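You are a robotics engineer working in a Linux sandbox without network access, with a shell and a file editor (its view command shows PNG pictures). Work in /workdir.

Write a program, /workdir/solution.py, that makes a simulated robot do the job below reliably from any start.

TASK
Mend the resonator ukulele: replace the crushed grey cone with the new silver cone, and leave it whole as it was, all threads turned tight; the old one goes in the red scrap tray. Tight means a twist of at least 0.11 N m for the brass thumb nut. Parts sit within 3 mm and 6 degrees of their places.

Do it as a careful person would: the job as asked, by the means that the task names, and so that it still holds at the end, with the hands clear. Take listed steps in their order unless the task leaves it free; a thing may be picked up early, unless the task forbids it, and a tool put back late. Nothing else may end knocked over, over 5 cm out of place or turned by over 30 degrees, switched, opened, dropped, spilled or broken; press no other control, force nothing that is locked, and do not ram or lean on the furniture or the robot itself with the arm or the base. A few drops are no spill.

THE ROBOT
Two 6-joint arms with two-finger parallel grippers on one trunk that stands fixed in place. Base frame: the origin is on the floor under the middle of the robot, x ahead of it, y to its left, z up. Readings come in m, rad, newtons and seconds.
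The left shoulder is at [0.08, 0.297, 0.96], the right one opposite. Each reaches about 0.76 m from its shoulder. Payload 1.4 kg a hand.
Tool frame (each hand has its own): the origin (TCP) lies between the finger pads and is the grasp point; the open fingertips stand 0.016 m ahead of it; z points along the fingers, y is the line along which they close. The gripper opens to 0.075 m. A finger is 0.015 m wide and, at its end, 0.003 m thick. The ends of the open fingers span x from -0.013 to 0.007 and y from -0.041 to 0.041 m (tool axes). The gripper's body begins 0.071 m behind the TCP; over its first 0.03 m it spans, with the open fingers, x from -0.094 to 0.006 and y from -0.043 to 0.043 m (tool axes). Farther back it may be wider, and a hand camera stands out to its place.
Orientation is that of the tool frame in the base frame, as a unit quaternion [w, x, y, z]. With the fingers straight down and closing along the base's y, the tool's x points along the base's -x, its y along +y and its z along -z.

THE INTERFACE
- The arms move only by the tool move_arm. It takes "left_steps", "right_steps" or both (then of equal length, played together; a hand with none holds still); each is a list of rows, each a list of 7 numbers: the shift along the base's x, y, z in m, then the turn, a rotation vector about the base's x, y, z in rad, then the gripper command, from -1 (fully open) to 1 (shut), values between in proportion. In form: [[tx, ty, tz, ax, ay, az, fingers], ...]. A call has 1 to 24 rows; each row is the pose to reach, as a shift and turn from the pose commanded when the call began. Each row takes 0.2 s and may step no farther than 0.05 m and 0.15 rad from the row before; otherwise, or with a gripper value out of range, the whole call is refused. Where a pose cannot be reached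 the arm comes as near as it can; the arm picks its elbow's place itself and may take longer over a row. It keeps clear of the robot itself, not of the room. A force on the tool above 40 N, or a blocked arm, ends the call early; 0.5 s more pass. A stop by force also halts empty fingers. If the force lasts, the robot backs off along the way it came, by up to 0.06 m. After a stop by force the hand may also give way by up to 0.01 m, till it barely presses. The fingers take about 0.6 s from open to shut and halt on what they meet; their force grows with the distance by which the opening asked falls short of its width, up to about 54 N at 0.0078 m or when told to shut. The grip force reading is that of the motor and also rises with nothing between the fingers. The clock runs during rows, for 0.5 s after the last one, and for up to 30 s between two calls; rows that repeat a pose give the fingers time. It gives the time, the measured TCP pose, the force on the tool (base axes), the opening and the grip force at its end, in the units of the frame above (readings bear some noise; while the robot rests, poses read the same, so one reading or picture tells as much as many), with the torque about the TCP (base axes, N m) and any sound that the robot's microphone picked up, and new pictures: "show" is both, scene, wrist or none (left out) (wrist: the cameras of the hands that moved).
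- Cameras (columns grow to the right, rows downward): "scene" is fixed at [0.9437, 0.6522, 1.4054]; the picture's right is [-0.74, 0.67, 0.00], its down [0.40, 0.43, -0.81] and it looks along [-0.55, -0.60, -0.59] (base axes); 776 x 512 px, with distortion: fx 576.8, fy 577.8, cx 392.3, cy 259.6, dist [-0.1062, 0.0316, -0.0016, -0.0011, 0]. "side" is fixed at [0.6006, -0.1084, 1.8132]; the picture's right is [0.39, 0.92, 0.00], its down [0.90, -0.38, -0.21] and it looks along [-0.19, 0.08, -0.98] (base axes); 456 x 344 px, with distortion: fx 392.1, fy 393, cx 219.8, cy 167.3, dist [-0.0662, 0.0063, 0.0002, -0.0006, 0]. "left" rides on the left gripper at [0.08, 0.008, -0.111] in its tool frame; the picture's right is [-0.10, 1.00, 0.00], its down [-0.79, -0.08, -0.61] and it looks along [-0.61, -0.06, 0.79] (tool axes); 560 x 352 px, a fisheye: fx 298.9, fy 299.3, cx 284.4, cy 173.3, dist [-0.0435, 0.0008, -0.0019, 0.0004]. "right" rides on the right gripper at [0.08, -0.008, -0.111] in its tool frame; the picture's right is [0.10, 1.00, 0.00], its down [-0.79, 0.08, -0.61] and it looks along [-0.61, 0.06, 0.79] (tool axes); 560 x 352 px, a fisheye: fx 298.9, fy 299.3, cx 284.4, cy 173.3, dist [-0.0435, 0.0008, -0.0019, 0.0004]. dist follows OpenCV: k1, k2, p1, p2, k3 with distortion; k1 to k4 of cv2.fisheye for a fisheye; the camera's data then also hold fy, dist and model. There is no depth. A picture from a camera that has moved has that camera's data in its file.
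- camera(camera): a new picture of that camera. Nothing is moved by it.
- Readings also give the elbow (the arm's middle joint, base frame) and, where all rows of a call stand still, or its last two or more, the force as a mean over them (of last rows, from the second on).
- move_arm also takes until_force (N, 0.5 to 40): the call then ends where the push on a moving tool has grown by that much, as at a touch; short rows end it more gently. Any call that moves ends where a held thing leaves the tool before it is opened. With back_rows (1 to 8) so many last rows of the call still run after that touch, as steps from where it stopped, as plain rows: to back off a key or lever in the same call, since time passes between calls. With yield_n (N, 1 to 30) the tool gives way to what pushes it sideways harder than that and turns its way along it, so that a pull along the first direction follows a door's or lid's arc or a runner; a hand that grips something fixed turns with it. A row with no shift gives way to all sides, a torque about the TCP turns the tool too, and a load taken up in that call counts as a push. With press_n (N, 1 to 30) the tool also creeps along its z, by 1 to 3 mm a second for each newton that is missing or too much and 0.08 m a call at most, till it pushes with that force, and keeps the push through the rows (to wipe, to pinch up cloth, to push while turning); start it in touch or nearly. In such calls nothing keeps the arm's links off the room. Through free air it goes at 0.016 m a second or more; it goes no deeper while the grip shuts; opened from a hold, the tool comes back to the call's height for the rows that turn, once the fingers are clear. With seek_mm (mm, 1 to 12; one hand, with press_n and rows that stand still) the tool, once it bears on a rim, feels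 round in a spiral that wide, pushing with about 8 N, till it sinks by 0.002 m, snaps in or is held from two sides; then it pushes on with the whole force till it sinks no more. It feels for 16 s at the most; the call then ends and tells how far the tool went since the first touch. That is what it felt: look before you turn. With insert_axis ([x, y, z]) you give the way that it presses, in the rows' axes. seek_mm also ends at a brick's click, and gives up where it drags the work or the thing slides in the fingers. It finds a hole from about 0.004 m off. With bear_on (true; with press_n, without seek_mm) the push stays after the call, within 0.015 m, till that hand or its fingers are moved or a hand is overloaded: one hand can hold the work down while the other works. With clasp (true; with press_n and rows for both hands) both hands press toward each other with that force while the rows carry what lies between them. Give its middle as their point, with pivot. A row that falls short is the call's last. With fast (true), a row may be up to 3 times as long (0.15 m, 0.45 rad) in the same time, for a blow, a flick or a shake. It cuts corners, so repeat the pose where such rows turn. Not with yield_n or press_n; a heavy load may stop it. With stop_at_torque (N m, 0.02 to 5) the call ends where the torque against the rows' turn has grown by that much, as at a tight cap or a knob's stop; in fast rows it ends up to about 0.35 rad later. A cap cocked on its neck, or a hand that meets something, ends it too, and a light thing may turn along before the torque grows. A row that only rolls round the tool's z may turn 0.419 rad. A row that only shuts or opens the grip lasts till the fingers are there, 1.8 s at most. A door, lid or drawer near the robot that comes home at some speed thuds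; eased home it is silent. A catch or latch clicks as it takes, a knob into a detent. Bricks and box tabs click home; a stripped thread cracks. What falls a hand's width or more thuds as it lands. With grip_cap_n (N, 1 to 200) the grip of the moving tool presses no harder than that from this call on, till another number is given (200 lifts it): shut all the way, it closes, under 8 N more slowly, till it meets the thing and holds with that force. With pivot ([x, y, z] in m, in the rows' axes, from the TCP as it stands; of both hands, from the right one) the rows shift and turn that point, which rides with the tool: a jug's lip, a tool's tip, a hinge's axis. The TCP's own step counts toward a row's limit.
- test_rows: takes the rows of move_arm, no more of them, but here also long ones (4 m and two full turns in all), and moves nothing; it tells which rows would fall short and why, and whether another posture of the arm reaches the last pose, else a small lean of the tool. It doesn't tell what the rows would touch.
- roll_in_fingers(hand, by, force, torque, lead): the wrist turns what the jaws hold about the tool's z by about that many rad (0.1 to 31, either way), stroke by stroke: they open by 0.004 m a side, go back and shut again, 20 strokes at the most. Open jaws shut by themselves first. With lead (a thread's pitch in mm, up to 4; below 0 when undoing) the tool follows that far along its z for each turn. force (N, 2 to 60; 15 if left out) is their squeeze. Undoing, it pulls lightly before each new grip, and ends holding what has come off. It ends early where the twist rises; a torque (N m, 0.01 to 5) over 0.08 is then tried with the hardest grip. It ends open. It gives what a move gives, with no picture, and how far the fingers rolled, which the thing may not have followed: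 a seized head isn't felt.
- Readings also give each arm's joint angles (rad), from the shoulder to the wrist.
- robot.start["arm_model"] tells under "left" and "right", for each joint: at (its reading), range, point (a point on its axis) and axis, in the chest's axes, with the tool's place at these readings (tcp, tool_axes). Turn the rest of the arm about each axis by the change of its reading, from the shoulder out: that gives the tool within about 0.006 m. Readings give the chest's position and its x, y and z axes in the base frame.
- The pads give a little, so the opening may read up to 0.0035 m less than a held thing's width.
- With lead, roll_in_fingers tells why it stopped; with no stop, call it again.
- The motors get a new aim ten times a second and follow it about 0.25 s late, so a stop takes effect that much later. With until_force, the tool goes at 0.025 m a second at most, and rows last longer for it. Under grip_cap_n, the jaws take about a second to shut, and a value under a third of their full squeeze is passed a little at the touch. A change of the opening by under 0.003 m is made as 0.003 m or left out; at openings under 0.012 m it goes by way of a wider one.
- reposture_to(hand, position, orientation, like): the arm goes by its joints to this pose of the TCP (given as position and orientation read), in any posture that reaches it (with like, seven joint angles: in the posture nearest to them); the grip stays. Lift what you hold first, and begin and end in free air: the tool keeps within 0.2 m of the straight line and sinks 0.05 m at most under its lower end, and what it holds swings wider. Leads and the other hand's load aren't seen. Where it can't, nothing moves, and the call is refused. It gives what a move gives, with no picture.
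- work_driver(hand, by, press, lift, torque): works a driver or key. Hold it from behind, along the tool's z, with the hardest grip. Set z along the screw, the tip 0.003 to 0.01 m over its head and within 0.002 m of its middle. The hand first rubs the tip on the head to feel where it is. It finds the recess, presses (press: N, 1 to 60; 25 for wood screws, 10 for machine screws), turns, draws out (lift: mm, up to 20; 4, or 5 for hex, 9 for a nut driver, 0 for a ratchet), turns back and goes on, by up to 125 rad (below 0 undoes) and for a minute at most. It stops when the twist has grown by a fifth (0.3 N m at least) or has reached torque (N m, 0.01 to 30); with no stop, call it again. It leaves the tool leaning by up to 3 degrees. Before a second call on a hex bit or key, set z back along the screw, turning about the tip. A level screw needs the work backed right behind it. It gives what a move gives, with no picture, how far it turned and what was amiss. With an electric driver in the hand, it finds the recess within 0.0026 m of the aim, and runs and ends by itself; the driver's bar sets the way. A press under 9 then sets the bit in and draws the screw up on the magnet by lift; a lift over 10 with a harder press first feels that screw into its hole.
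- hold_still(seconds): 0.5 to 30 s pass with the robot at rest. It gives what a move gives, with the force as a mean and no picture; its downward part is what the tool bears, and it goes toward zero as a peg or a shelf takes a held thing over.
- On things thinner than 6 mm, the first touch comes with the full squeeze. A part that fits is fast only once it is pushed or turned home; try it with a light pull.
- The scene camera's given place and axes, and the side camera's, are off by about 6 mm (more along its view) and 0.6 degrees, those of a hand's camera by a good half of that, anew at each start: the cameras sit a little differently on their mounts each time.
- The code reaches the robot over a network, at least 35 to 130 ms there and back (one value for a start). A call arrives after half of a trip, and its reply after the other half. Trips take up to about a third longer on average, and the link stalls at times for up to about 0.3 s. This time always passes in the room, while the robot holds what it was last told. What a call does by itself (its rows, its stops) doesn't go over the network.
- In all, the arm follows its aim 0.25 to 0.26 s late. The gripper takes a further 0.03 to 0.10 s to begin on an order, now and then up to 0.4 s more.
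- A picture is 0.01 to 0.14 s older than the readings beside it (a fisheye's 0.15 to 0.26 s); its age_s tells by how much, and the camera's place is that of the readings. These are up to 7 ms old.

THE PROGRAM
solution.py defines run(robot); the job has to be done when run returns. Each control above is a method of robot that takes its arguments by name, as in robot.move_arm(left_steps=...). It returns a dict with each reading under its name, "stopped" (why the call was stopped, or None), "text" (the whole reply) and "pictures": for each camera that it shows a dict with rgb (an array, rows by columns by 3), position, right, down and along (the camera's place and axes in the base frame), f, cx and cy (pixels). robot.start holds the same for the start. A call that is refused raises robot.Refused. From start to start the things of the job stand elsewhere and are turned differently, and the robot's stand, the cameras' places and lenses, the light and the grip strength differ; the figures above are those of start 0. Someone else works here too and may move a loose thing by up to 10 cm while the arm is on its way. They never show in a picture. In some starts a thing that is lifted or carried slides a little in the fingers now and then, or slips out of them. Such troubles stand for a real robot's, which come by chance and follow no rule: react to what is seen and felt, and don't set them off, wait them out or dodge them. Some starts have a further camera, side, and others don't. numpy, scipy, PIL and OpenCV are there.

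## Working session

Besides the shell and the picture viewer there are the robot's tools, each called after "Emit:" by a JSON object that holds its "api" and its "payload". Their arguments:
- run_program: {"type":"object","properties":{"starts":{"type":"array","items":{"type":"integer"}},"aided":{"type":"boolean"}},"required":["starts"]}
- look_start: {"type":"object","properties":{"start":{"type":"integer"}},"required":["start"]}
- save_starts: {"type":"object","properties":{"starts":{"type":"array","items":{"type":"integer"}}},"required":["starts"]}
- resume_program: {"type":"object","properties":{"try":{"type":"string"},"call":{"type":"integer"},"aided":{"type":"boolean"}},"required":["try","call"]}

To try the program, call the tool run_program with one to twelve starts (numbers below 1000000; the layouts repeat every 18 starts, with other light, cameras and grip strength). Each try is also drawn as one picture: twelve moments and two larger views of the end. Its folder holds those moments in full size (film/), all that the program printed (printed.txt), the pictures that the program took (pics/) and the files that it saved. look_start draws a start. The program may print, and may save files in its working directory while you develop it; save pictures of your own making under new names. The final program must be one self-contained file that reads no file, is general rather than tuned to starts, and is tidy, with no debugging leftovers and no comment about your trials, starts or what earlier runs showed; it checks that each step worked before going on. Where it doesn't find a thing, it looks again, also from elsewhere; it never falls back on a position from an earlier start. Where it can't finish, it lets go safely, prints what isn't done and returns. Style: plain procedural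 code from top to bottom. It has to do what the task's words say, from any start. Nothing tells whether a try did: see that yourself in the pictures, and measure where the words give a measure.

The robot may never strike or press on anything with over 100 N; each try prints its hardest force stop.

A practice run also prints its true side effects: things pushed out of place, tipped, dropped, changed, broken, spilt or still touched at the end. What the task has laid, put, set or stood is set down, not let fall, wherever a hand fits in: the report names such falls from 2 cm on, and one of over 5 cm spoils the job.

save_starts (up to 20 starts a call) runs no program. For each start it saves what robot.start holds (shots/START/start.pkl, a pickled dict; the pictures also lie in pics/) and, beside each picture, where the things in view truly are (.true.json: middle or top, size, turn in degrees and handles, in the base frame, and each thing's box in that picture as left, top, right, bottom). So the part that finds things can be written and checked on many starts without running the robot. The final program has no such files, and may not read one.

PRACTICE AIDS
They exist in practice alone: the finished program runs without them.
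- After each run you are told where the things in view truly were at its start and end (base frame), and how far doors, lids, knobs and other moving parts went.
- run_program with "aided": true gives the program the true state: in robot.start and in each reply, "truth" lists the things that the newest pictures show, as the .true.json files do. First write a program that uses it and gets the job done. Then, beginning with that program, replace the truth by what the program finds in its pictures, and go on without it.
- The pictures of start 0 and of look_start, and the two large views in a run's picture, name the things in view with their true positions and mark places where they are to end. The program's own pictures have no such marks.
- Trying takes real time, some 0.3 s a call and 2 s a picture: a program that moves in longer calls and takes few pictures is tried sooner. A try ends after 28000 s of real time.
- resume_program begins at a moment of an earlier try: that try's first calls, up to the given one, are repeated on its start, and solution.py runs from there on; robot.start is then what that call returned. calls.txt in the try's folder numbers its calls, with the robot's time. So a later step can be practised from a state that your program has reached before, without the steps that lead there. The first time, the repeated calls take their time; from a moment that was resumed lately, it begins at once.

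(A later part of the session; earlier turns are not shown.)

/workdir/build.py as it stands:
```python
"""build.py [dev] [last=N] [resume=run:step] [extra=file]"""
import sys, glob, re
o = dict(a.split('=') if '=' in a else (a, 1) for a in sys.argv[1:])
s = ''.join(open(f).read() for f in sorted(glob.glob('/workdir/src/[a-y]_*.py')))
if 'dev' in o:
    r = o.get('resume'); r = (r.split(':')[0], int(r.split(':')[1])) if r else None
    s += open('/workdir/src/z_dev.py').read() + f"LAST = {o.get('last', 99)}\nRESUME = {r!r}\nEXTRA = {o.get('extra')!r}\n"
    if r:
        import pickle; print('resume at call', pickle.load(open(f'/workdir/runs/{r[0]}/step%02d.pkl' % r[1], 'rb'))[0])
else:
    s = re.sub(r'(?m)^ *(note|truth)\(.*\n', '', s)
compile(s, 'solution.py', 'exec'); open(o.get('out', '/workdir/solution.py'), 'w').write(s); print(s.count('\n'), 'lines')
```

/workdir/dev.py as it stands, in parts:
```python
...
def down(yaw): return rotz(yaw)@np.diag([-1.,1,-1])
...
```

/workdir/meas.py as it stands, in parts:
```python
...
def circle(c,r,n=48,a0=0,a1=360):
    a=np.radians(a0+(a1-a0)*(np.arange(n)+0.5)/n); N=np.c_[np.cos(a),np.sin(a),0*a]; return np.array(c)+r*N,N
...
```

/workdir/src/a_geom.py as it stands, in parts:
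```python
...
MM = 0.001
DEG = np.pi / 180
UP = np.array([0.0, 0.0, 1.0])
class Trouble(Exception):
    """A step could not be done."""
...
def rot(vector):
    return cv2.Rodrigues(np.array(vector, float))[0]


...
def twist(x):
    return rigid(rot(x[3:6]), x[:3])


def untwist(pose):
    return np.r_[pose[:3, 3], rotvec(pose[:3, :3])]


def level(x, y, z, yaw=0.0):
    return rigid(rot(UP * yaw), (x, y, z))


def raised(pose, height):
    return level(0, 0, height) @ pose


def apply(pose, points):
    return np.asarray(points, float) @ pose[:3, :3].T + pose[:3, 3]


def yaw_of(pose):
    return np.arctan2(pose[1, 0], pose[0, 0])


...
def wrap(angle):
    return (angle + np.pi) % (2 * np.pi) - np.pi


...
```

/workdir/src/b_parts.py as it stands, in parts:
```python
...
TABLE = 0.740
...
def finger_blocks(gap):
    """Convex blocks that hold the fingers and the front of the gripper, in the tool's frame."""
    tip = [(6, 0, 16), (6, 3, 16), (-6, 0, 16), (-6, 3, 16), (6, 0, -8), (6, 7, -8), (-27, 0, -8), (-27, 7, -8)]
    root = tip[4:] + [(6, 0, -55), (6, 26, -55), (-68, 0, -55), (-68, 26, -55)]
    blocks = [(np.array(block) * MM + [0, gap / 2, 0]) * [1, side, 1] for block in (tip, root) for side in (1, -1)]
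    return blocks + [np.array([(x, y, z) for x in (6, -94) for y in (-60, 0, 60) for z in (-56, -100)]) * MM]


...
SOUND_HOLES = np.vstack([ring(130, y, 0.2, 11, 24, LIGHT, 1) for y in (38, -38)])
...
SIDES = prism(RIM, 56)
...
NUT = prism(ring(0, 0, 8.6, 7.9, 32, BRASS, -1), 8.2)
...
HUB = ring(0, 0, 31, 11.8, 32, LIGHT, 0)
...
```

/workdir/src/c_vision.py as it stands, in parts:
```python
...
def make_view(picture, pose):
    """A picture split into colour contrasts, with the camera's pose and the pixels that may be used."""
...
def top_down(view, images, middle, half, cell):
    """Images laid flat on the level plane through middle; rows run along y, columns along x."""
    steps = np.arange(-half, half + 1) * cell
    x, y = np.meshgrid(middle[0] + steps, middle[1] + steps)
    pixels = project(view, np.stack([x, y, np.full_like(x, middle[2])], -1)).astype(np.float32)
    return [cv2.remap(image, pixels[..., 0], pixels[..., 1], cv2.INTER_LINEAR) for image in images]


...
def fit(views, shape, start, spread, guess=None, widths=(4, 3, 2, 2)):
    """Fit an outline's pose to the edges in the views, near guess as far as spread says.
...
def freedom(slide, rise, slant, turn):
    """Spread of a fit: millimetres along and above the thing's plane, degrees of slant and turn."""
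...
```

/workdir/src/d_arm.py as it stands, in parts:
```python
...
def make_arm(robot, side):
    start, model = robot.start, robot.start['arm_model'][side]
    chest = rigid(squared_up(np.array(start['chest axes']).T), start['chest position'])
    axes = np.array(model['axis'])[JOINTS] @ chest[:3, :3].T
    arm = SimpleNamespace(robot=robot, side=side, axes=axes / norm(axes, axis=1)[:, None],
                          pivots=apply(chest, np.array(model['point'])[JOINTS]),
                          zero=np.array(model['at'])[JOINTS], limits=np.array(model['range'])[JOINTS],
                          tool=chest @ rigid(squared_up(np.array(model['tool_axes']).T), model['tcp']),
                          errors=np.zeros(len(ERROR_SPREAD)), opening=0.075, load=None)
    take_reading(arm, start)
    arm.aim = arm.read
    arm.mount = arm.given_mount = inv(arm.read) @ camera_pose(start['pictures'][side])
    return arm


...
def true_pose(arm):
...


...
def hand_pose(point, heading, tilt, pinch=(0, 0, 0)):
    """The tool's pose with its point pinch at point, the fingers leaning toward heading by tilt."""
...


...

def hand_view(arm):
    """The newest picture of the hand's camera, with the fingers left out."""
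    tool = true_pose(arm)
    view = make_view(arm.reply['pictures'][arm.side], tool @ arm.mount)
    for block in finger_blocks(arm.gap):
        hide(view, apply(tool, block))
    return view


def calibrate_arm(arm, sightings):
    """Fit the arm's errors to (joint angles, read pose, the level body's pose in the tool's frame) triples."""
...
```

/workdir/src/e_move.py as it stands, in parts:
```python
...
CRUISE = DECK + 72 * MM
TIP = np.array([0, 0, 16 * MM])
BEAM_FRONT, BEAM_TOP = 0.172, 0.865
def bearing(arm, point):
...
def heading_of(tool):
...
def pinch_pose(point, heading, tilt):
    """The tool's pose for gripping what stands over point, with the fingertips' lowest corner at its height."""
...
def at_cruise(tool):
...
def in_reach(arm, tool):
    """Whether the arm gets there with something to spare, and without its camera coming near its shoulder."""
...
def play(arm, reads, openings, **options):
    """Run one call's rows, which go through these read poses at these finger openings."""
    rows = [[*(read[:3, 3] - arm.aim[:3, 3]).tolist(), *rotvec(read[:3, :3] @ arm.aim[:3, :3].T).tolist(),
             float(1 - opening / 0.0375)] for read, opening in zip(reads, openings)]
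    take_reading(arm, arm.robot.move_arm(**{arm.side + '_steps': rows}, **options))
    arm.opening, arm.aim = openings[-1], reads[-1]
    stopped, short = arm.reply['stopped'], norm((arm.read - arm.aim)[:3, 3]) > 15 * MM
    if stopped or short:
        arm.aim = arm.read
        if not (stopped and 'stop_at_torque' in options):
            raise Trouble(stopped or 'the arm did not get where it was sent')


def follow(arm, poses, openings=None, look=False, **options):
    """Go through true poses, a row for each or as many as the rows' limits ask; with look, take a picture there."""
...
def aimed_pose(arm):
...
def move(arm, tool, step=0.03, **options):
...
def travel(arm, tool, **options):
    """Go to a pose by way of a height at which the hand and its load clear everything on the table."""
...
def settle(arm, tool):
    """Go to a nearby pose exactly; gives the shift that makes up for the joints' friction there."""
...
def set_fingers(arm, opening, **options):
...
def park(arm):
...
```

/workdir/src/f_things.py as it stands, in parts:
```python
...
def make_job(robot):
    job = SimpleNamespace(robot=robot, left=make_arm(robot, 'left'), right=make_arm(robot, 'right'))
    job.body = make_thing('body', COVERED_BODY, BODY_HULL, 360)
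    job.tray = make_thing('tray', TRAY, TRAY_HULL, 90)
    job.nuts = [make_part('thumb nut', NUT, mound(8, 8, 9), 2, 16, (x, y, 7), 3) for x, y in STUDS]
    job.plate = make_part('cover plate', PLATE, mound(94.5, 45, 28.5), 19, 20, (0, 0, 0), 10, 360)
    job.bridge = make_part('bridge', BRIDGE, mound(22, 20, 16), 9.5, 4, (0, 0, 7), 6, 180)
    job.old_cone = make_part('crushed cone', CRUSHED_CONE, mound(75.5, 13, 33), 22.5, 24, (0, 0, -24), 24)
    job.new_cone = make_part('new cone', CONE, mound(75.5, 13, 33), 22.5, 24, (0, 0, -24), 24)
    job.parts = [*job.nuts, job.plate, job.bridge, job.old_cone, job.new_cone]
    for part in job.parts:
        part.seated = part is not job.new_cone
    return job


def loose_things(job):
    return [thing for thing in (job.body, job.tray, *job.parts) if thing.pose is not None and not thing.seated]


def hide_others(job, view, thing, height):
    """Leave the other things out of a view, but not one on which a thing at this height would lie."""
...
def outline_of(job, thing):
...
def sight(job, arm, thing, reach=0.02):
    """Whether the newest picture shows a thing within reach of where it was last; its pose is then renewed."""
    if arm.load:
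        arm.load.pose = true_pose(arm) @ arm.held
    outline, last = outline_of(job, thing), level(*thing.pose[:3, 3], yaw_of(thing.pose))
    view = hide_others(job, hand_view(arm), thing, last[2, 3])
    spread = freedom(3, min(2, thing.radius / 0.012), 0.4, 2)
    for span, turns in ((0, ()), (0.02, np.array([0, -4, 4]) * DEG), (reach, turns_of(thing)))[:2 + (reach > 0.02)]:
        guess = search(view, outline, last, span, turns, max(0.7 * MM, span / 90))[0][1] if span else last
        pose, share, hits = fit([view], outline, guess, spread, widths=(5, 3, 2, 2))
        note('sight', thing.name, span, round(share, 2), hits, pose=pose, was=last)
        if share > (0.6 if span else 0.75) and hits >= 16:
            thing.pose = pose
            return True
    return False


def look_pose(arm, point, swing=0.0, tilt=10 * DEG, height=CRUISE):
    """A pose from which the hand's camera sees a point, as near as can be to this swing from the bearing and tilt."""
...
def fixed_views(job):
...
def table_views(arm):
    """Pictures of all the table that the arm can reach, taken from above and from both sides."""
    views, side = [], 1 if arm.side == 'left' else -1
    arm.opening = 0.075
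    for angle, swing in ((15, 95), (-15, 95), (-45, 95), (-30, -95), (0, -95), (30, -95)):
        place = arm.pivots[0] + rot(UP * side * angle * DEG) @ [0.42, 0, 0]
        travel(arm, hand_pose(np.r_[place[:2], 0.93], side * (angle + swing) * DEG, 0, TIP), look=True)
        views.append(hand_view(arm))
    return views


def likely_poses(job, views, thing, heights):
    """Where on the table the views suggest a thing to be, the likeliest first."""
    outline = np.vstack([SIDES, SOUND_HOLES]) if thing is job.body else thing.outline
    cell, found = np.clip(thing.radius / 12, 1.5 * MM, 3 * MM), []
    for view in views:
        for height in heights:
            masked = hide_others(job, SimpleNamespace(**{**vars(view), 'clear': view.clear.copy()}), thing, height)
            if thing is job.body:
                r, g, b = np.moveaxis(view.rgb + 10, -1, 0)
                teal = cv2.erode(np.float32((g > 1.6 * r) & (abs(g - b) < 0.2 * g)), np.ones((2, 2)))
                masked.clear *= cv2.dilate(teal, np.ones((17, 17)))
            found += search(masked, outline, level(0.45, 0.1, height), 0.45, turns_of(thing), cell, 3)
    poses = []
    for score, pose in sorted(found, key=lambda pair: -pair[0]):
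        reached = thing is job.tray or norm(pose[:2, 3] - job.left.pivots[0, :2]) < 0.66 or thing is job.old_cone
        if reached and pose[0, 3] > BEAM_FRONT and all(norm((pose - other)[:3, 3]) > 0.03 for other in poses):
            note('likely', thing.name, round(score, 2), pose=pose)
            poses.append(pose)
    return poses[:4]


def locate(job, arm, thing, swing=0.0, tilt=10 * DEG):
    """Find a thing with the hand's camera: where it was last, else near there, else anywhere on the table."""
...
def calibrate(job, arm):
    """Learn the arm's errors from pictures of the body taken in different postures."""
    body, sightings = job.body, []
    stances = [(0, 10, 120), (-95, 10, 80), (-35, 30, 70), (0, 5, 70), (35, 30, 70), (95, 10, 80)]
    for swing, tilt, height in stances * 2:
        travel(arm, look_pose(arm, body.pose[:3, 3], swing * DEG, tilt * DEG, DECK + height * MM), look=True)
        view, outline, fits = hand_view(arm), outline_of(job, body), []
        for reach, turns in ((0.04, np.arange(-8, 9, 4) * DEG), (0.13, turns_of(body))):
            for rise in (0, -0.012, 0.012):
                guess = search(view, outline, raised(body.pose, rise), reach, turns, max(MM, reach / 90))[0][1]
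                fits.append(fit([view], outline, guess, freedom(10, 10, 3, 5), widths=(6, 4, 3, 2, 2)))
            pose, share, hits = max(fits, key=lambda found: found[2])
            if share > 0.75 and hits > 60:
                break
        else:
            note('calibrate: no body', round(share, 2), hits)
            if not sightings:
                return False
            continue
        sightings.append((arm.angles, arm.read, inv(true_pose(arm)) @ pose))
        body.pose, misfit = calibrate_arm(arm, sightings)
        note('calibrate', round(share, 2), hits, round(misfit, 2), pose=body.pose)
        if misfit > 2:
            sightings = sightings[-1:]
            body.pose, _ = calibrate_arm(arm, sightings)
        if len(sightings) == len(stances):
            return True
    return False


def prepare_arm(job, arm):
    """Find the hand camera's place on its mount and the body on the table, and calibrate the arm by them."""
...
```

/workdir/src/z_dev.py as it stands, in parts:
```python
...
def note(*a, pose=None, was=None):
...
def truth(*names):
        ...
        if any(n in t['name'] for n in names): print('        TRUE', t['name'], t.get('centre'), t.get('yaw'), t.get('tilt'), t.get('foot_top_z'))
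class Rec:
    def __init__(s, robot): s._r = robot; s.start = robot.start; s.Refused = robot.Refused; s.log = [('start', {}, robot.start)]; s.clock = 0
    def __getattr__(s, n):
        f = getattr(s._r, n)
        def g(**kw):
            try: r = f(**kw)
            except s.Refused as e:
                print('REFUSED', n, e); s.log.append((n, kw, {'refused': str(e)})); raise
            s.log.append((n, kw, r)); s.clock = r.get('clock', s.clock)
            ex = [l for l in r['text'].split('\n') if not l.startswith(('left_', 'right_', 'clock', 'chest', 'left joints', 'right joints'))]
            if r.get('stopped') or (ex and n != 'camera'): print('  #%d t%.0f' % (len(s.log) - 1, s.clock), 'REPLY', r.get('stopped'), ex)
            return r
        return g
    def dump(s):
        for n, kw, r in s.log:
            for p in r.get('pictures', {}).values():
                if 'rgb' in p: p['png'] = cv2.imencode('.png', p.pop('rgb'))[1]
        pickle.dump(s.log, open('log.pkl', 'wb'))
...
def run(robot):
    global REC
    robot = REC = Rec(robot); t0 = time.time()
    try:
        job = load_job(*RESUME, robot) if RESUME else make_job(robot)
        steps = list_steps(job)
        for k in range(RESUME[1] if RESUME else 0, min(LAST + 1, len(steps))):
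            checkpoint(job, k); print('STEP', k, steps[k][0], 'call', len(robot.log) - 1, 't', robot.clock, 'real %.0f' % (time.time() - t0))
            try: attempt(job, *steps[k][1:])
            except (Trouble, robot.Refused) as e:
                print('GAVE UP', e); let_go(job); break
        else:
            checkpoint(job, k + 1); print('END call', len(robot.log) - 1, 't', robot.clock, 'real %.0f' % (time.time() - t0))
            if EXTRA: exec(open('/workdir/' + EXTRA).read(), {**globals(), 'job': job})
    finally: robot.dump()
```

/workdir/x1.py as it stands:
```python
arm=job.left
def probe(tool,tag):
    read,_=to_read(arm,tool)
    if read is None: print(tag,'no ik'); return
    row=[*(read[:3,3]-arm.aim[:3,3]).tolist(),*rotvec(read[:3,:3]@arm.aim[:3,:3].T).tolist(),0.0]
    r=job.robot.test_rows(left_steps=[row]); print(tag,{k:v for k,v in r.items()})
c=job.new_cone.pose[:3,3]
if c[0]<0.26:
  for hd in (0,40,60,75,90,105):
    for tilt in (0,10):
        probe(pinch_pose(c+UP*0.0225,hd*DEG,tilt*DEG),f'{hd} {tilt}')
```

```bash
cd /workdir && python3 - <<'E'
def sub(p,a,b):
    s=open(p).read(); assert s.count(a)==1,(p,a,s.count(a)); open(p,'w').write(s.replace(a,b))
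sub('src/e_move.py',"""    stopped, short = arm.reply['stopped'], norm((arm.read - arm.aim)[:3, 3]) > 15 * MM
    if stopped or short:
        arm.aim = arm.read
        if not (stopped and 'stop_at_torque' in options):
            raise Trouble(stopped or 'the arm did not get where it was sent')
""","""    stopped, off = arm.reply['stopped'], untwist(inv(arm.aim) @ arm.read)
    off = max(norm(off[:3]), 0.15 * norm(off[3:]))
    if stopped or off > (4 if 'out of reach' in arm.reply['text'] else 20) * MM:
        arm.aim = arm.read
    if stopped and 'stop_at_torque' not in options or not stopped and off > 20 * MM:
        raise Trouble(stopped or 'the arm did not get where it was sent')
""")
sub('src/d_arm.py','''def hand_view(arm):
    """The newest picture of the hand's camera, with the fingers left out."""
    tool = true_pose(arm)
    view = make_view(arm.reply['pictures'][arm.side], tool @ arm.mount)
    for block in finger_blocks(arm.gap):
''','''def hand_view(arm, hide_fingers=True):
    """The newest picture of the hand's camera."""
    tool = true_pose(arm)
    view = make_view(arm.reply['pictures'][arm.side], tool @ arm.mount)
    for block in finger_blocks(arm.gap) if hide_fingers else ():
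''')
sub('src/d_arm.py',"opening=0.075, load=None)","opening=0.075, load=None, held=None, ready=False)")
sub('src/f_things.py',"""            if thing is job.body:
                r, g, b = np.moveaxis(view.rgb + 10, -1, 0)
                teal = cv2.erode(np.float32((g > 1.6 * r) & (abs(g - b) < 0.2 * g)), np.ones((2, 2)))
                masked.clear *= cv2.dilate(teal, np.ones((17, 17)))
""","")
sub('src/f_things.py',"np.vstack([SIDES, SOUND_HOLES]) if thing","np.vstack([SIDES, outline_of(job, thing)[::2]]) if thing")
sub('src/f_things.py',"""            note('likely', thing.name, round(score, 2), pose=pose)
""","""            if len(poses) < 2: note('likely', thing.name, round(score, 2), pose=pose)
""")
sub('src/f_things.py',"""        place = arm.pivots[0] + rot(UP * side * angle * DEG) @ [0.42, 0, 0]
        travel(arm, hand_pose(np.r_[place[:2], 0.93], side * (angle + swing) * DEG, 0, TIP), look=True)
""","""        place = arm.pivots[0] + rot(UP * side * angle * DEG) @ [0.41, 0, 0]
        tools = [hand_pose(np.r_[place[:2], z], side * (angle + swing) * DEG, 0, TIP) for z in (0.92, 0.9, 0.88)]
        travel(arm, next((tool for tool in tools if in_reach(arm, tool)), tools[-1]), look=True)
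""")
sub('src/f_things.py',"""            thing.pose = pose
            return True
""","""            place(job, thing, pose)
            return True
""")
sub('src/f_things.py',"""def loose_things(job):""",'''def place(job, thing, pose):
    """Note where a thing is; the seated parts go with the body."""
    thing.pose = pose
    for part in job.parts:
        if part.seated and job.body.pose is not None:
            part.pose = job.body.pose @ part.seat


def loose_things(job):''')
sub('src/f_things.py',"""        body.pose, misfit = calibrate_arm(arm, sightings)
        note('calibrate', round(share, 2), hits, round(misfit, 2), pose=body.pose)
        if misfit > 2:
            sightings = sightings[-1:]
            body.pose, _ = calibrate_arm(arm, sightings)
        if len(sightings) == len(stances):
            return True
    return False
""","""        pose, misfit = calibrate_arm(arm, sightings)
        note('calibrate', round(share, 2), hits, round(misfit, 2), pose=pose)
        if misfit > 2:
            sightings = sightings[-1:]
            pose, _ = calibrate_arm(arm, sightings)
        place(job, body, pose)
        if len(sightings) == len(stances):
            arm.ready = True
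            break
    return arm.ready
""")
sub('src/f_things.py',"right=make_arm(robot, 'right'))","right=make_arm(robot, 'right'), kept=None)")
sub('src/z_dev.py',"""            s.log.append((n, kw, r)); s.clock""","""            s.log.append((n, kw, packed(r))); s.clock""")
sub('src/z_dev.py',"""class Rec:""","""def packed(r):
    return {**r, 'pictures': {n: {**{k: v for k, v in p.items() if k != 'rgb'}, 'png': cv2.imencode('.png', p['rgb'])[1]} for n, p in r.get('pictures', {}).items()}}
class Rec:""")
E
cat > src/g_room.py <<'E'


# ---------------------------------------------------------------- free room on the table, and choosing grips

CELL, HALF, MAP_MIDDLE = 4 * MM, 150, np.array([0.45, 0.1, TABLE])
MAP_X, MAP_Y = np.meshgrid(*(MAP_MIDDLE[k] + np.arange(-HALF, HALF + 1) * CELL for k in (0, 1)))
TILTS = np.array([10, 15, 5, 0, 20, 25, 30, 35, 40, 45, 50]) * DEG
SWINGS = np.array([0, -20, 20, -40, 40, -60, 60, -75, 75, -90, 90]) * DEG


def cells(points):
    return np.clip(((points[:, :2] - MAP_MIDDLE[:2]) / CELL).round().astype(np.int32) + HALF, 0, 2 * HALF)


def footprint(points, margin=0.0):
    """The map's cells under a convex thing, and those within margin of it."""
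    outside = np.ones(MAP_X.shape, np.uint8)
    cv2.fillConvexPoly(outside, cv2.convexHull(cells(points)), 0)
    return room_in(outside) <= margin


def room_in(free):
    return cv2.distanceTransform(np.uint8(free), cv2.DIST_L2, cv2.DIST_MASK_PRECISE) * CELL


def tint_of(view):
    r, g, b = np.moveaxis(np.log(cv2.GaussianBlur(view.rgb, (0, 0), 1.0) + 10), -1, 0)
    return np.stack([g - r, g - b], -1)


def mat_in(job, view):
    """The map's cells that a view shows, and those in which it shows the green mat."""
    green = np.float32(norm(tint_of(view) - job.tint, axis=-1) < 0.1)
    shown, green = top_down(view, [view.clear, green], MAP_MIDDLE, HALF, CELL)
    shown = (shown > 0.99) & (np.hypot(MAP_X - view.pose[0, 3], MAP_Y - view.pose[1, 3]) < 0.6)
    return shown, shown & (green > 0.6)


def map_table(job, views):
    """Note where the mat is bare, where it is bare but for tape, and where other things lie on it."""
    tints = np.vstack([tint_of(view)[view.clear > 0] for view in views])
    job.tint = np.median(tints[(abs(tints - (0.25, 0.2)) < (0.18, 0.22)).all(1) & (tints.sum(1) > 0.22)], 0)
    job.mat = np.any([mat_in(job, hide_others(job, view, None, TABLE))[1] for view in views], 0)
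    job.mat = cv2.medianBlur(np.uint8(job.mat), 3) > 0
    job.flat = room_in(room_in(~job.mat) <= 14 * MM) > 14 * MM
    wide = room_in(job.flat) > 12 * MM
    job.clutter = footprint(np.c_[MAP_X[wide], MAP_Y[wide]]) & ~job.flat
    for thing in loose_things(job):
        job.clutter &= ~footprint(apply(thing.pose, thing.hull[0]), 20 * MM)


def height_map(job, part):
    """How high the things other than a part stand over each cell of the map."""
    heights = np.where(MAP_X < BEAM_FRONT, BEAM_TOP, TABLE + 35 * MM * job.clutter)
    for other in (job.body, job.tray, *job.parts):
        if other is not part and other.pose is not None:
            foot, top = (apply(other.pose, points) for points in other.hull)
            for points, z in ((foot, (foot[:, 2].mean() + top[:, 2].max()) / 2), (top, top[:, 2].max())):
                heights = np.maximum(heights, z * footprint(points))
    return cv2.dilate(heights, np.ones((3, 3)))


def free_spots(job, arm, part):
    """Places on the table where a part can wait, the best first."""
    free = (job.flat if part is job.plate else job.mat) & (MAP_X > BEAM_FRONT + 15 * MM)
    taken = [(thing, thing.pose) for thing in loose_things(job) if thing is not part]
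    if part is not job.plate and job.kept is not None:
        taken.append((job.plate, job.kept))
    for thing, pose in taken:
        free &= ~footprint(apply(pose, thing.hull[0]), 8 * MM)
    room = room_in(free) - part.radius
    far = np.hypot(MAP_X - arm.pivots[0, 0], MAP_Y - arm.pivots[0, 1])
    way = np.hypot(MAP_X - part.pose[0, 3], MAP_Y - part.pose[1, 3])
    cost = 0.2 * way + np.maximum(0, far - 0.46) + np.maximum(0, 0.3 - far) - 2 * np.minimum(room, 0.02)
    least = 0 if part is job.plate else 8 * MM
    cost[(room <= least) | (far > 0.69)] = np.inf
    spots = []
    while len(spots) < 60 and np.isfinite(cost.min()):
        best = np.unravel_index(cost.argmin(), cost.shape)
        spots.append(level(MAP_X[best], MAP_Y[best], TABLE))
        cost[np.hypot(MAP_X - MAP_X[best], MAP_Y - MAP_Y[best]) < 15 * MM] = np.inf
    return spots


def check_spot(job, arm, part, spot):
    """Make sure by the newest picture that nothing has been put on a place since the map was made."""
    view = hide_others(job, hand_view(arm), None, TABLE)
    shown, green = mat_in(job, view)
    area = footprint(apply(spot, part.hull[0]), 0 if part is job.plate else 8 * MM)
    shown &= area & (room_in(job.mat) > CELL)
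    note('spot', part.name, shown.sum(), 'of', area.sum(), 'green', (shown & green).sum())
    if (shown & ~green).sum() > 0.2 * area.sum():
        job.mat[area] = job.flat[area] = False
        raise Trouble(f'the place for the {part.name} is taken')


def clears(arm, tool, gap, heights):
    """Whether the hand above its fingertips, and its camera, stay over the heights."""
    gripper = np.array([(x, y, -56) for x in (6, -44, -94) for y in (-45, 0, 45)]) * MM
    camera = apply(arm.mount, np.array([(x, y, 0) for x in (-20, 0, 20) for y in (-20, 20)]) * MM)
    points = apply(tool, np.vstack([*finger_blocks(gap)[2:4], gripper, camera]))
    column, row = cells(points).T
    return (points[:, 2] > heights[row, column] + 5 * MM).all()


def usable(arm, tool, part, heights):
    return clears(arm, tool, part.width + 12 * MM, heights) and in_reach(arm, tool) and in_reach(arm, at_cruise(tool))


def grip_pose(part, heading, tilt):
    return pinch_pose(apply(part.pose, UP * part.grip), heading, tilt)


def squared_to(part, heading):
    """A part's pose once fingers with this heading have shut on it: its y axis lies along them."""
    yaw = heading + np.pi / 2
    if part.period and abs(wrap(yaw - yaw_of(part.pose))) > np.pi / 2:
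        yaw += np.pi
    return level(*part.pose[:3, 3], yaw)


def placing(arm, part, held, goal, keyed, heights):
    """The goal, turned as suits the arm unless it is keyed; None if the hand cannot put the part there."""
    ahead = bearing(arm, goal[:3, 3]) - heading_of(goal @ inv(held))
    for turn in [0] if keyed else ahead + SWINGS:
        turned = goal @ level(0, 0, 0, turn)
        if usable(arm, turned @ inv(held), part, heights):
            return turned
    return None


def choose_grip(job, arm, part, goals, keyed=False, tilts=TILTS):
    """The heading and tilt with which a part can be both taken and put at the first goal that allows any."""
    heights, grips = height_map(job, part), []
    ahead = bearing(arm, part.pose[:3, 3])
    swings = wrap(yaw_of(part.pose) - ahead + np.array([-np.pi, np.pi]) / 2) if part.period else SWINGS
    for tilt in tilts:
        for heading in ahead + np.array(sorted(swings, key=abs)):
            if usable(arm, grip_pose(part, heading, tilt), part, heights):
                grips.append((heading, tilt, inv(grip_pose(part, heading, tilt)) @ squared_to(part, heading)))
                if not part.period:
                    break
    for goal in goals:
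        for heading, tilt, held in grips:
            if placing(arm, part, held, goal, keyed, heights) is not None:
                note('grip', arm.side, part.name, 'swing', round(wrap(heading - ahead) / DEG), 'tilt', round(tilt / DEG), pose=goal)
                return SimpleNamespace(heading=heading, tilt=tilt, goal=goal)
    raise Trouble(f'the {part.name} cannot be taken where it is to go')
E
cat > src/h_carry.py <<'E'


# ---------------------------------------------------------------- taking and putting

def shut_opening(part):
    return max(0.0, part.width - 5 * MM)


def holds(arm):
    return arm.load is not None and arm.gap > shut_opening(arm.load) + 1.2 * MM


def measure_load(arm):
    """Renew, by the newest picture, how the load sits in the fingers, where it may have slid."""
    part, tool = arm.load, true_pose(arm)
    if not holds(arm):
        raise Trouble(f'the {part.name} slipped from the fingers')
    view = hand_view(arm, hide_fingers=part.outline is not NUT)
    spread = np.array([0.5 * MM, 2 * MM, min(2 * MM, part.radius / 20), 2 * DEG, 0.5 * DEG, 0.7 * DEG])
    slides = [level(*TIP) @ twist(np.r_[x * MM, 0, z * MM, 0, pitch * DEG, 0]) @ level(*-TIP)
              for x in (0, -4, 4) for z in (0, 4) for pitch in (0, -7, 7, -15, 15)]
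    for tried, least in ((slides[:1], 0.7), (slides, 0.5)):
        pose, share, hits = max((fit([view], part.outline, tool @ slide @ arm.held, spread, widths=(5, 3, 2, 2))
                                 for slide in tried), key=lambda found: found[2])
        note('held', part.name, len(tried), round(share, 2), hits, pose=pose, was=tool @ arm.held)
        if share > least:
            part.pose, arm.held = pose, inv(tool) @ pose
            return
    raise Trouble(f'the {part.name} sits badly in the fingers')


def hover(job, arm, part, heading, tilt):
    """Bring the open fingers a little over a part and see afresh where it is."""
    arm.opening = part.width + 12 * MM
    tool = raised(grip_pose(part, heading, tilt), 25 * MM)
    near = norm((aimed_pose(arm) - tool)[:2, 3]) < 12 * MM
    (move if near else travel)(arm, tool, look=True)
    if not sight(job, arm, job.body if part.seated else part):
        raise Trouble(f'the {part.name} is no longer where it was')


def pick(job, arm, part, heading, tilt):
    """Take a part, lift it clear of what it stood on, and check that it came and came alone."""
    yaw = yaw_of(part.pose)
    hover(job, arm, part, heading, tilt)
    if part.period:
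        heading += wrap(yaw_of(part.pose) - yaw)
    tool = grip_pose(part, heading, tilt)
    settle(arm, tool)
    set_fingers(arm, shut_opening(part))
    arm.load, arm.held, arm.came_from = part, inv(true_pose(arm)) @ squared_to(part, heading), tool
    arm.held[1, 3] = 0
    note('shut', part.name, arm.gap, arm.reply[arm.side + '_finger_force'], pose=true_pose(arm), was=tool)
    if not holds(arm):
        arm.load = None
        raise Trouble(f'the fingers missed the {part.name}')
    was_seated, deck, part.seated = part.seated, job.body.pose, False
    move(arm, raised(tool, 2 * part.depth + 4 * MM if was_seated else 15 * MM), 6 * MM, look=True)
    truth(part.name)
    if was_seated and holds(arm) and sight(job, arm, job.body) and \
            apply(inv(deck) @ job.body.pose, part.seat[:3, 3])[2] > part.seat[2, 3] + 3 * MM:
        move(arm, tool, 6 * MM)
        arm.load, part.seated = None, True
        raise Trouble(f'the {part.name} is not free')
    measure_load(arm)
    under_beam = BEAM_FRONT + part.radius + 8 * MM - part.pose[0, 3]
    if under_beam > 0:
        move(arm, level(under_beam, 0, 0) @ aimed_pose(arm), 0.01)


def bring_over(job, arm, goals, base, keyed=False):
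    """Carry the load to just over the first goal that can be reached; gives that goal as seen from there."""
    part, heights = arm.load, height_map(job, arm.load)
    goal = next((turned for goal in goals
                 if (turned := placing(arm, part, arm.held, goal, keyed, heights)) is not None), None)
    if goal is None:
        raise Trouble(f'there is no place in reach for the {part.name}')
    if base is None:
        travel(arm, raised(goal, 45 * MM) @ inv(arm.held), look=True)
        measure_load(arm)
        check_spot(job, arm, part, goal)
        return goal
    on_base = inv(base.pose) @ goal
    travel(arm, at_cruise(goal @ inv(arm.held)), look=True)
    for rise in (None, 2 * part.depth + 4 * MM):
        if rise:
            move(arm, raised(base.pose @ on_base, rise) @ inv(arm.held), look=True)
        measure_load(arm)
        if not sight(job, arm, base):
            raise Trouble(f'the {base.name} is no longer where it was')
    return base.pose @ on_base


def press_home(arm, goal, always_stir=False):
    """Lower the load onto its stud, pin or well, stir it till it drops in, and press it down."""
    part = arm.load
    trim = settle(arm, raised(goal, part.depth + 2 * MM) @ inv(arm.held))

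    def go(rise, offsets=((0, 0, 0),)):
        follow(arm, [trim @ level(x, y, rise) @ goal @ level(0, 0, 0, turn) @ inv(arm.held) for x, y, turn in offsets])
        note('press', part.name, arm.reply[arm.side + '_ft_force'], pose=true_pose(arm) @ arm.held, was=goal)
        return (inv(goal) @ true_pose(arm) @ arm.held)[2, 3]

    entry = min(part.depth, 6 * MM)
    push = part.depth - entry - 3 * MM
    height = go(push, [(0, 0, 0)])
    for radius in np.array([1.5, 2.7, 4]) * MM:
        if height < part.depth - entry / 2 and not always_stir:
            break
        angles, always_stir = np.arange(10) * np.pi / 4, False
        height = go(push, [(radius * np.cos(a), radius * np.sin(a), radius * 6 * np.sin(2.5 * a) * bool(part.period))
                           for a in angles] + [(0, 0, 0)])
    if height < part.depth - entry / 2 and push > -3 * MM:
        height = go(-3 * MM)
    truth(part.name)
    if not holds(arm) or height > entry / 2:
        raise Trouble(f'the {part.name} does not go into its seat')


def release(arm):
    """Open the fingers, rise a little, and take a picture."""
    part = arm.load
    part.pose = true_pose(arm) @ arm.held
    set_fingers(arm, part.width + 12 * MM)
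    arm.load = None
    move(arm, raised(aimed_pose(arm), 35 * MM), 0.015, look=True)
    truth(part.name)


def lower_onto(arm, goal):
    tool = goal @ inv(arm.held)
    follow(arm, [raised(tool, rise * MM) for rise in (20, 8, 2, -2, -4)])
    release(arm)


def set_aside(job, arm):
    """Put the load on a free place on the table."""
    part = arm.load
    lower_onto(arm, bring_over(job, arm, free_spots(job, arm, part), None))
    if not sight(job, arm, part):
        raise Trouble(f'the {part.name} does not lie where it was put')


def fetch(job, arm, part, goals, keyed=False, tilts=TILTS):
    """Find a part and take it with a grip that suits one of the goals."""
    thing = job.body if part.seated else part
    try:
        grip = choose_grip(job, arm, part, goals(), keyed, tilts)
        locate(job, arm, thing, wrap(grip.heading - bearing(arm, part.pose[:3, 3])), grip.tilt)
    except Trouble:
        locate(job, arm, thing)
    grip = choose_grip(job, arm, part, goals(), keyed, tilts)
    pick(job, arm, part, grip.heading, grip.tilt)


def let_go(job):
    """Leave both hands empty and clear of the work, with whatever they held set down."""
    for arm in (job.left, job.right):
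        for _ in range(3):
            if holds(arm):
                try:
                    move(arm, at_cruise(aimed_pose(arm)), 0.01)
                    set_aside(job, arm)
                except Trouble as trouble:
                    note('let go:', trouble)
        if holds(arm):
            travel(arm, arm.came_from)
        elif arm.load:
            arm.load.pose = level(*(true_pose(arm) @ arm.held)[:2, 3], TABLE, yaw_of(true_pose(arm) @ arm.held))
        arm.load = None
        set_fingers(arm, min(0.075, arm.gap + 10 * MM), grip_cap_n=200)
        move(arm, at_cruise(aimed_pose(arm)))
E
cat > src/i_nuts.py <<'E'


# ---------------------------------------------------------------- turning the thumb nuts

PITCH, NUT_TIGHT, NUT_FREE = 0.8 * MM, 2 * MM, 7 * MM


def stud_pose(job, nut, heading, tilt, height=4.5 * MM):
    return pinch_pose(apply(job.body.pose, [*nut.seat[:2, 3], height]), heading, tilt)


def swing_step(tilt):
    """Radians a row in a quick stroke: fewer where the wrist goes round a wider circle."""
    return min(0.435, 0.435 * np.sqrt(0.079 / (0.044 + 0.2 * np.sin(tilt))))


def choose_swing(job, arm, nut):
    """The tilt at which strokes round a stud turn its nut fastest, and the headings between which they go."""
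    heights, ahead, best = height_map(job, nut), bearing(arm, (job.body.pose @ nut.seat)[:3, 3]), None
    for tilt in np.arange(10, 46, 5) * DEG:
        if not usable(arm, stud_pose(job, nut, ahead, tilt), nut, heights):
            continue
        ends = [ahead, ahead]
        for k, step in enumerate((-4 * DEG, 4 * DEG)):
            while clears(arm, tool := stud_pose(job, nut, ends[k] + step, tilt), 24 * MM, heights) and \
                    in_reach(arm, tool):
                ends[k] += step
        span = ends[1] - ends[0]
        rate = (span - 20 * DEG) / (2 * span / swing_step(tilt) + 3) * (1 - tilt / 3)
        if span > 45 * DEG and (best is None or rate > best.rate):
            best = SimpleNamespace(tilt=tilt, ahead=ahead, low=ends[0], high=ends[1], rate=rate)
    if best is None:
        raise Trouble('a stud is out of reach')
    note('swing', round(best.tilt / DEG), round((best.low - ahead) / DEG), round((best.high - ahead) / DEG))
    return best


def arc(job, arm, nut, swing, start, end, step, heights=(4.5 * MM, 4.5 * MM)):
    """Poses that turn the hand about a stud's axis."""
    count = int(abs(end - start) / step) + 2
    return [stud_pose(job, nut, heading, swing.tilt, height)
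            for heading, height in np.linspace((start, heights[0]), (end, heights[1]), count)[1:]]


def heading_now(arm, swing):
    return swing.ahead + wrap(heading_of(aimed_pose(arm)) - swing.ahead)


def spin(job, arm, nut, swing, turns):
    """Turn a nut by quick strokes, undoing it for turns above zero; its first undoing stroke grips hard."""
    start, end = (swing.low, swing.high) if turns > 0 else (swing.high, swing.low)
    heights = (4 * MM, 4.5 * MM) if turns > 0 else (5.5 * MM, 4 * MM)
    for k in range(int(np.ceil(abs(turns) * 2 * np.pi / (swing.high - swing.low - 15 * DEG)))):
        back = arc(job, arm, nut, swing, heading_now(arm, swing), start, swing_step(swing.tilt), heights[::-1])
        forth = arc(job, arm, nut, swing, start, end, swing_step(swing.tilt), heights)
        squeeze = 8 * MM if turns > 0 and k == 0 else 12 * MM
        follow(arm, back + forth, [23 * MM] * len(back) + [squeeze] * len(forth), fast=True)
        if not squeeze + 1.2 * MM < arm.gap < 17.5 * MM:
            raise Trouble('the thumb nut is not between the fingers')
    note('spun', k + 1, arm.gap, arm.reply[arm.side + '_finger_force'], arm.reply[arm.side + '_ft_force'])


def tighten(job, arm, nut, swing):
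    """Turn a nut slowly till it twice in a row stops the wrist; whether it did."""
    stops = 0
    for _ in range(int(4 * np.pi / (swing.high - swing.low)) + 2):
        start = min(swing.high, heading_now(arm, swing) + 1.2) if stops else swing.high
        back = arc(job, arm, nut, swing, heading_now(arm, swing), start, swing_step(swing.tilt))
        follow(arm, back, [23 * MM] * len(back), fast=True, grip_cap_n=200)
        follow(arm, back[-1:] * 4, [0.0] * 4, grip_cap_n=35)
        if not 12 * MM < arm.gap < 17.5 * MM:
            raise Trouble('the thumb nut is not between the fingers')
        follow(arm, arc(job, arm, nut, swing, start, max(swing.low, start - 3.1), 0.135), stop_at_torque=0.18)
        turned = start - heading_now(arm, swing)
        note('tighten', round(turned, 2), bool(arm.reply['stopped']), arm.gap, arm.reply[arm.side + '_finger_force'])
        stops = stops + 1 if arm.reply['stopped'] and (stops == 0 or turned < 0.7) else int(bool(arm.reply['stopped']))
        if stops == 2:
            break
    set_fingers(arm, 23 * MM, grip_cap_n=200)
    return stops == 2


def nut_height(job, arm, nut):
    """How high a nut's foot stands over the deck in the newest picture; None if its stud is bare."""
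    view, seat = hand_view(arm), job.body.pose @ nut.seat
    pose, share, hits = max((fit([view], NUT, raised(seat, rise * MM), freedom(0.3, 4, 0.1, 0.01))
                             for rise in (-5, -2.5, 0)), key=lambda found: found[2])
    height = (inv(job.body.pose) @ pose)[2, 3]
    note('nut height', round(share, 2), hits, round(height / MM, 1))
    truth('nut', 'body')
    return height if share > 0.5 and 0 < height < NUT_FREE + 2 * MM else None


def look_at_stud(job, arm, nut, swing):
    """Swing back over a stud with open fingers and measure how high its nut stands."""
    if norm((aimed_pose(arm) - stud_pose(job, nut, heading_now(arm, swing), swing.tilt))[:3, 3]) < 8 * MM:
        back = arc(job, arm, nut, swing, heading_now(arm, swing), swing.ahead, swing_step(swing.tilt))
        follow(arm, back, [23 * MM] * len(back), fast=True)
    hover(job, arm, nut, swing.ahead, swing.tilt)
    height = nut_height(job, arm, nut)
    if height is None:
        nut.seated = False
        raise Trouble('a thumb nut is not on its stud')
    return height


def unscrew(job, arm, nut):
    """Undo a nut till it stands loose on its stud, and lift it off."""
    locate(job, arm, job.body)
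    swing = choose_swing(job, arm, nut)
    for batch in range(5):
        height = look_at_stud(job, arm, nut, swing)
        if batch and height > NUT_FREE - PITCH:
            return pick(job, arm, nut, swing.ahead, swing.tilt)
        settle(arm, stud_pose(job, nut, swing.ahead, swing.tilt))
        spin(job, arm, nut, swing, max(0, NUT_FREE - height) / PITCH + 0.6)
    raise Trouble('a thumb nut does not come loose')


def screw_on(job, nut):
    """Set a nut on its stud and turn it tight."""
    arm = job.left
    if nut.seated:
        locate(job, arm, job.body)
    swing = choose_swing(job, arm, nut)
    if nut.seated:
        height = look_at_stud(job, arm, nut, swing)
        settle(arm, stud_pose(job, nut, swing.ahead, swing.tilt))
    else:
        fetch(job, arm, nut, lambda: [job.body.pose @ nut.seat], tilts=[swing.tilt, *TILTS])
        press_home(arm, bring_over(job, arm, [job.body.pose @ nut.seat], job.body), always_stir=True)
        tool = aimed_pose(arm)
        about = level(*(true_pose(arm) @ arm.held)[:3, 3])
        turns = np.linspace(0, max(-1.0, swing.low - heading_now(arm, swing)), 6)[1:]
        follow(arm, [about @ level(0, 0, 0, turn) @ inv(about) @ tool for turn in turns], fast=True)
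        set_fingers(arm, 23 * MM)
        arm.load, nut.seated, height = None, True, NUT_FREE - PITCH
        place(job, job.body, job.body.pose)
    for _ in range(3):
        if height > NUT_TIGHT + PITCH:
            spin(job, arm, nut, swing, (NUT_TIGHT - height) / PITCH)
        tight = tighten(job, arm, nut, swing)
        height = look_at_stud(job, arm, nut, swing)
        if tight and height < NUT_TIGHT + 1.5 * PITCH:
            return
        settle(arm, stud_pose(job, nut, swing.ahead, swing.tilt))
    raise Trouble('a thumb nut does not turn tight')
E
cat > src/y_run.py <<'E'


# ---------------------------------------------------------------- the job

def look_over(job):
    """Find the body, the tray and the new cone, map the table, and keep a place free for the plate."""
    arm = job.left
    park(job.right)
    if not arm.ready:
        prepare_arm(job, arm)
    views = table_views(arm)
    seen = fixed_views(job)
    for thing in (job.tray, job.new_cone):
        if thing.pose is None:
            thing.pose = next(iter(likely_poses(job, seen + views, thing, [TABLE])), None)
    if not job.new_cone.seated:
        locate(job, arm, job.new_cone)
    locate(job, arm, job.body)
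    map_table(job, views)
    if job.plate.seated:
        job.kept = choose_grip(job, arm, job.plate, free_spots(job, arm, job.plate)).goal
    truth('cone', 'plate', 'tray')


def take_off(job, part):
    """Take a nut, the plate or the bridge off the body and set it on the table."""
    arm = job.left
    if not part.seated:
        locate(job, arm, part)
        if part.pose[2, 3] < TABLE + 15 * MM:
            return
    if part.seated and part.outline is NUT:
        unscrew(job, arm, part)
    else:
        if part is job.plate:
            travel(arm, look_pose(arm, job.kept[:3, 3], height=CRUISE + 0.03), look=True)
            check_spot(job, arm, part, job.kept)
        fetch(job, arm, part, lambda: free_spots(job, arm, part))
    set_aside(job, arm)


def tray_goals(job, arm):
    toward = rot(UP * bearing(arm, job.tray.pose[:3, 3])) @ [-10 * MM, 0, 0]
    return [level(*shift) @ raised(job.tray.pose, 4 * MM) for shift in ((0, 0, 0), toward)]


def in_tray(job):
    middle = (inv(job.tray.pose) @ job.old_cone.pose)[:3, 3]
    return not job.old_cone.seated and abs(middle[:2]).max() < 23 * MM and middle[2] < 12 * MM


def scrap_old_cone(job):
    """Lay the crushed cone in the tray, with the arm that needs to lean less for it."""
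    cone, leans = job.old_cone, {}
    if job.tray.pose is None:
        locate(job, job.left, job.tray)
    for arm in (job.left, job.right):
        try:
            lean = choose_grip(job, arm, cone, tray_goals(job, arm)).tilt
            leans[arm.side] = max(lean, 30 * DEG)
        except Trouble:
            leans[arm.side] = np.inf
    arm, idle = (job.left, job.right) if leans['left'] < leans['right'] + DEG else (job.right, job.left)
    park(idle)
    if not arm.ready:
        prepare_arm(job, arm)
    locate(job, arm, job.tray)
    fetch(job, arm, cone, lambda: tray_goals(job, arm))
    lower_onto(arm, bring_over(job, arm, tray_goals(job, arm), job.tray))
    locate(job, arm, job.tray)
    if not (sight(job, arm, cone) and in_tray(job)):
        raise Trouble('the crushed cone does not lie in the tray')
    park(job.right)


def put_back(job, part):
    """Seat the new cone, the bridge or the plate in the body, and check by a picture that it sits right."""
    arm, body, keyed = job.left, job.body, bool(part.period)
    fetch(job, arm, part, lambda: [body.pose @ part.seat], keyed)
    press_home(arm, bring_over(job, arm, [body.pose @ part.seat], body, keyed))
    release(arm)
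    sight(job, arm, body)
    seat = body.pose @ part.seat
    outline, spread = (HUB, freedom(2, 0.2, 0.01, 0.01)) if part is job.new_cone else (part.outline, freedom(2, 2, 1, 2))
    pose, share, _ = fit([hand_view(arm)], outline, seat, spread, widths=(6, 4, 2, 2))
    off = untwist(inv(seat) @ pose)
    note('seated', part.name, round(share, 2), pose=pose, was=seat)
    if share < 0.5 or norm(off[:3]) > 3 * MM or norm(off[3:]) > 4 * DEG:
        raise Trouble(f'the {part.name} does not sit right')
    part.seated = True
    place(job, body, body.pose)
    if part is job.new_cone:
        job.bridge.seat[:2, 3] = off[:2]


def finish(job):
    park(job.left)
    park(job.right)


def list_steps(job):
    return [('look over the table', look_over),
            *[(f'take off thumb nut {k + 1}', take_off, nut) for k, nut in enumerate(job.nuts)],
            ('take off the cover plate', take_off, job.plate),
            ('take off the bridge', take_off, job.bridge),
            ('lay the crushed cone in the tray', scrap_old_cone),
            ('seat the new cone', put_back, job.new_cone),
            ('put the bridge back', put_back, job.bridge),
            ('put the cover plate back', put_back, job.plate),
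            *[(f'screw on thumb nut {k + 1}', screw_on, nut) for k, nut in enumerate(job.nuts)],
            ('draw the hands back', finish)]


def attempt(job, step, *parts):
    """Do a step; after a mishap, free the hands, look the table over and do the step afresh."""
    for tries in range(4):
        try:
            if tries:
                let_go(job)
                look_over(job)
            return step(job, *parts)
        except (Trouble, job.robot.Refused) as trouble:
            note('TROUBLE', trouble)
            if tries == 3:
                raise


def run(robot):
    job = make_job(robot)
    steps = list_steps(job)
    for k, (_, step, *parts) in enumerate(steps):
        try:
            attempt(job, step, *parts)
        except (Trouble, robot.Refused) as trouble:
            print(f'Stopped: {trouble}. Not done:', '; '.join(words for words, *_ in steps[k:]))
            let_go(job)
            return
E
python3 - <<'E'
p='/workdir/src/z_dev.py'; s=open(p).read()
s=s.replace("try: attempt(job, *steps[k][1:])","try: attempt(job, *steps[k][1:]) if RETRY else steps[k][1](job, *steps[k][2:])").replace("print('GAVE UP', e); let_go(job); break","print('GAVE UP', e); RETRY and let_go(job); break")
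open(p,'w').write(s)
p='/workdir/build.py'; s=open(p).read()
s=s.replace("""\\nEXTRA =""","""\\nRETRY = {'noretry' not in o}\\nEXTRA =""").replace("""s = re.sub(r'(?m)^ *(note|truth)\\(.*\\n', '', s)""","""s = re.sub(r'(?m)^ *(if [^:\\n]*: )?(note|truth)\\(.*\\n', '', s)""")
open(p,'w').write(s)
E
python3 build.py dev last=0 noretry extra=x1.py
```

```text
1440 lines
```

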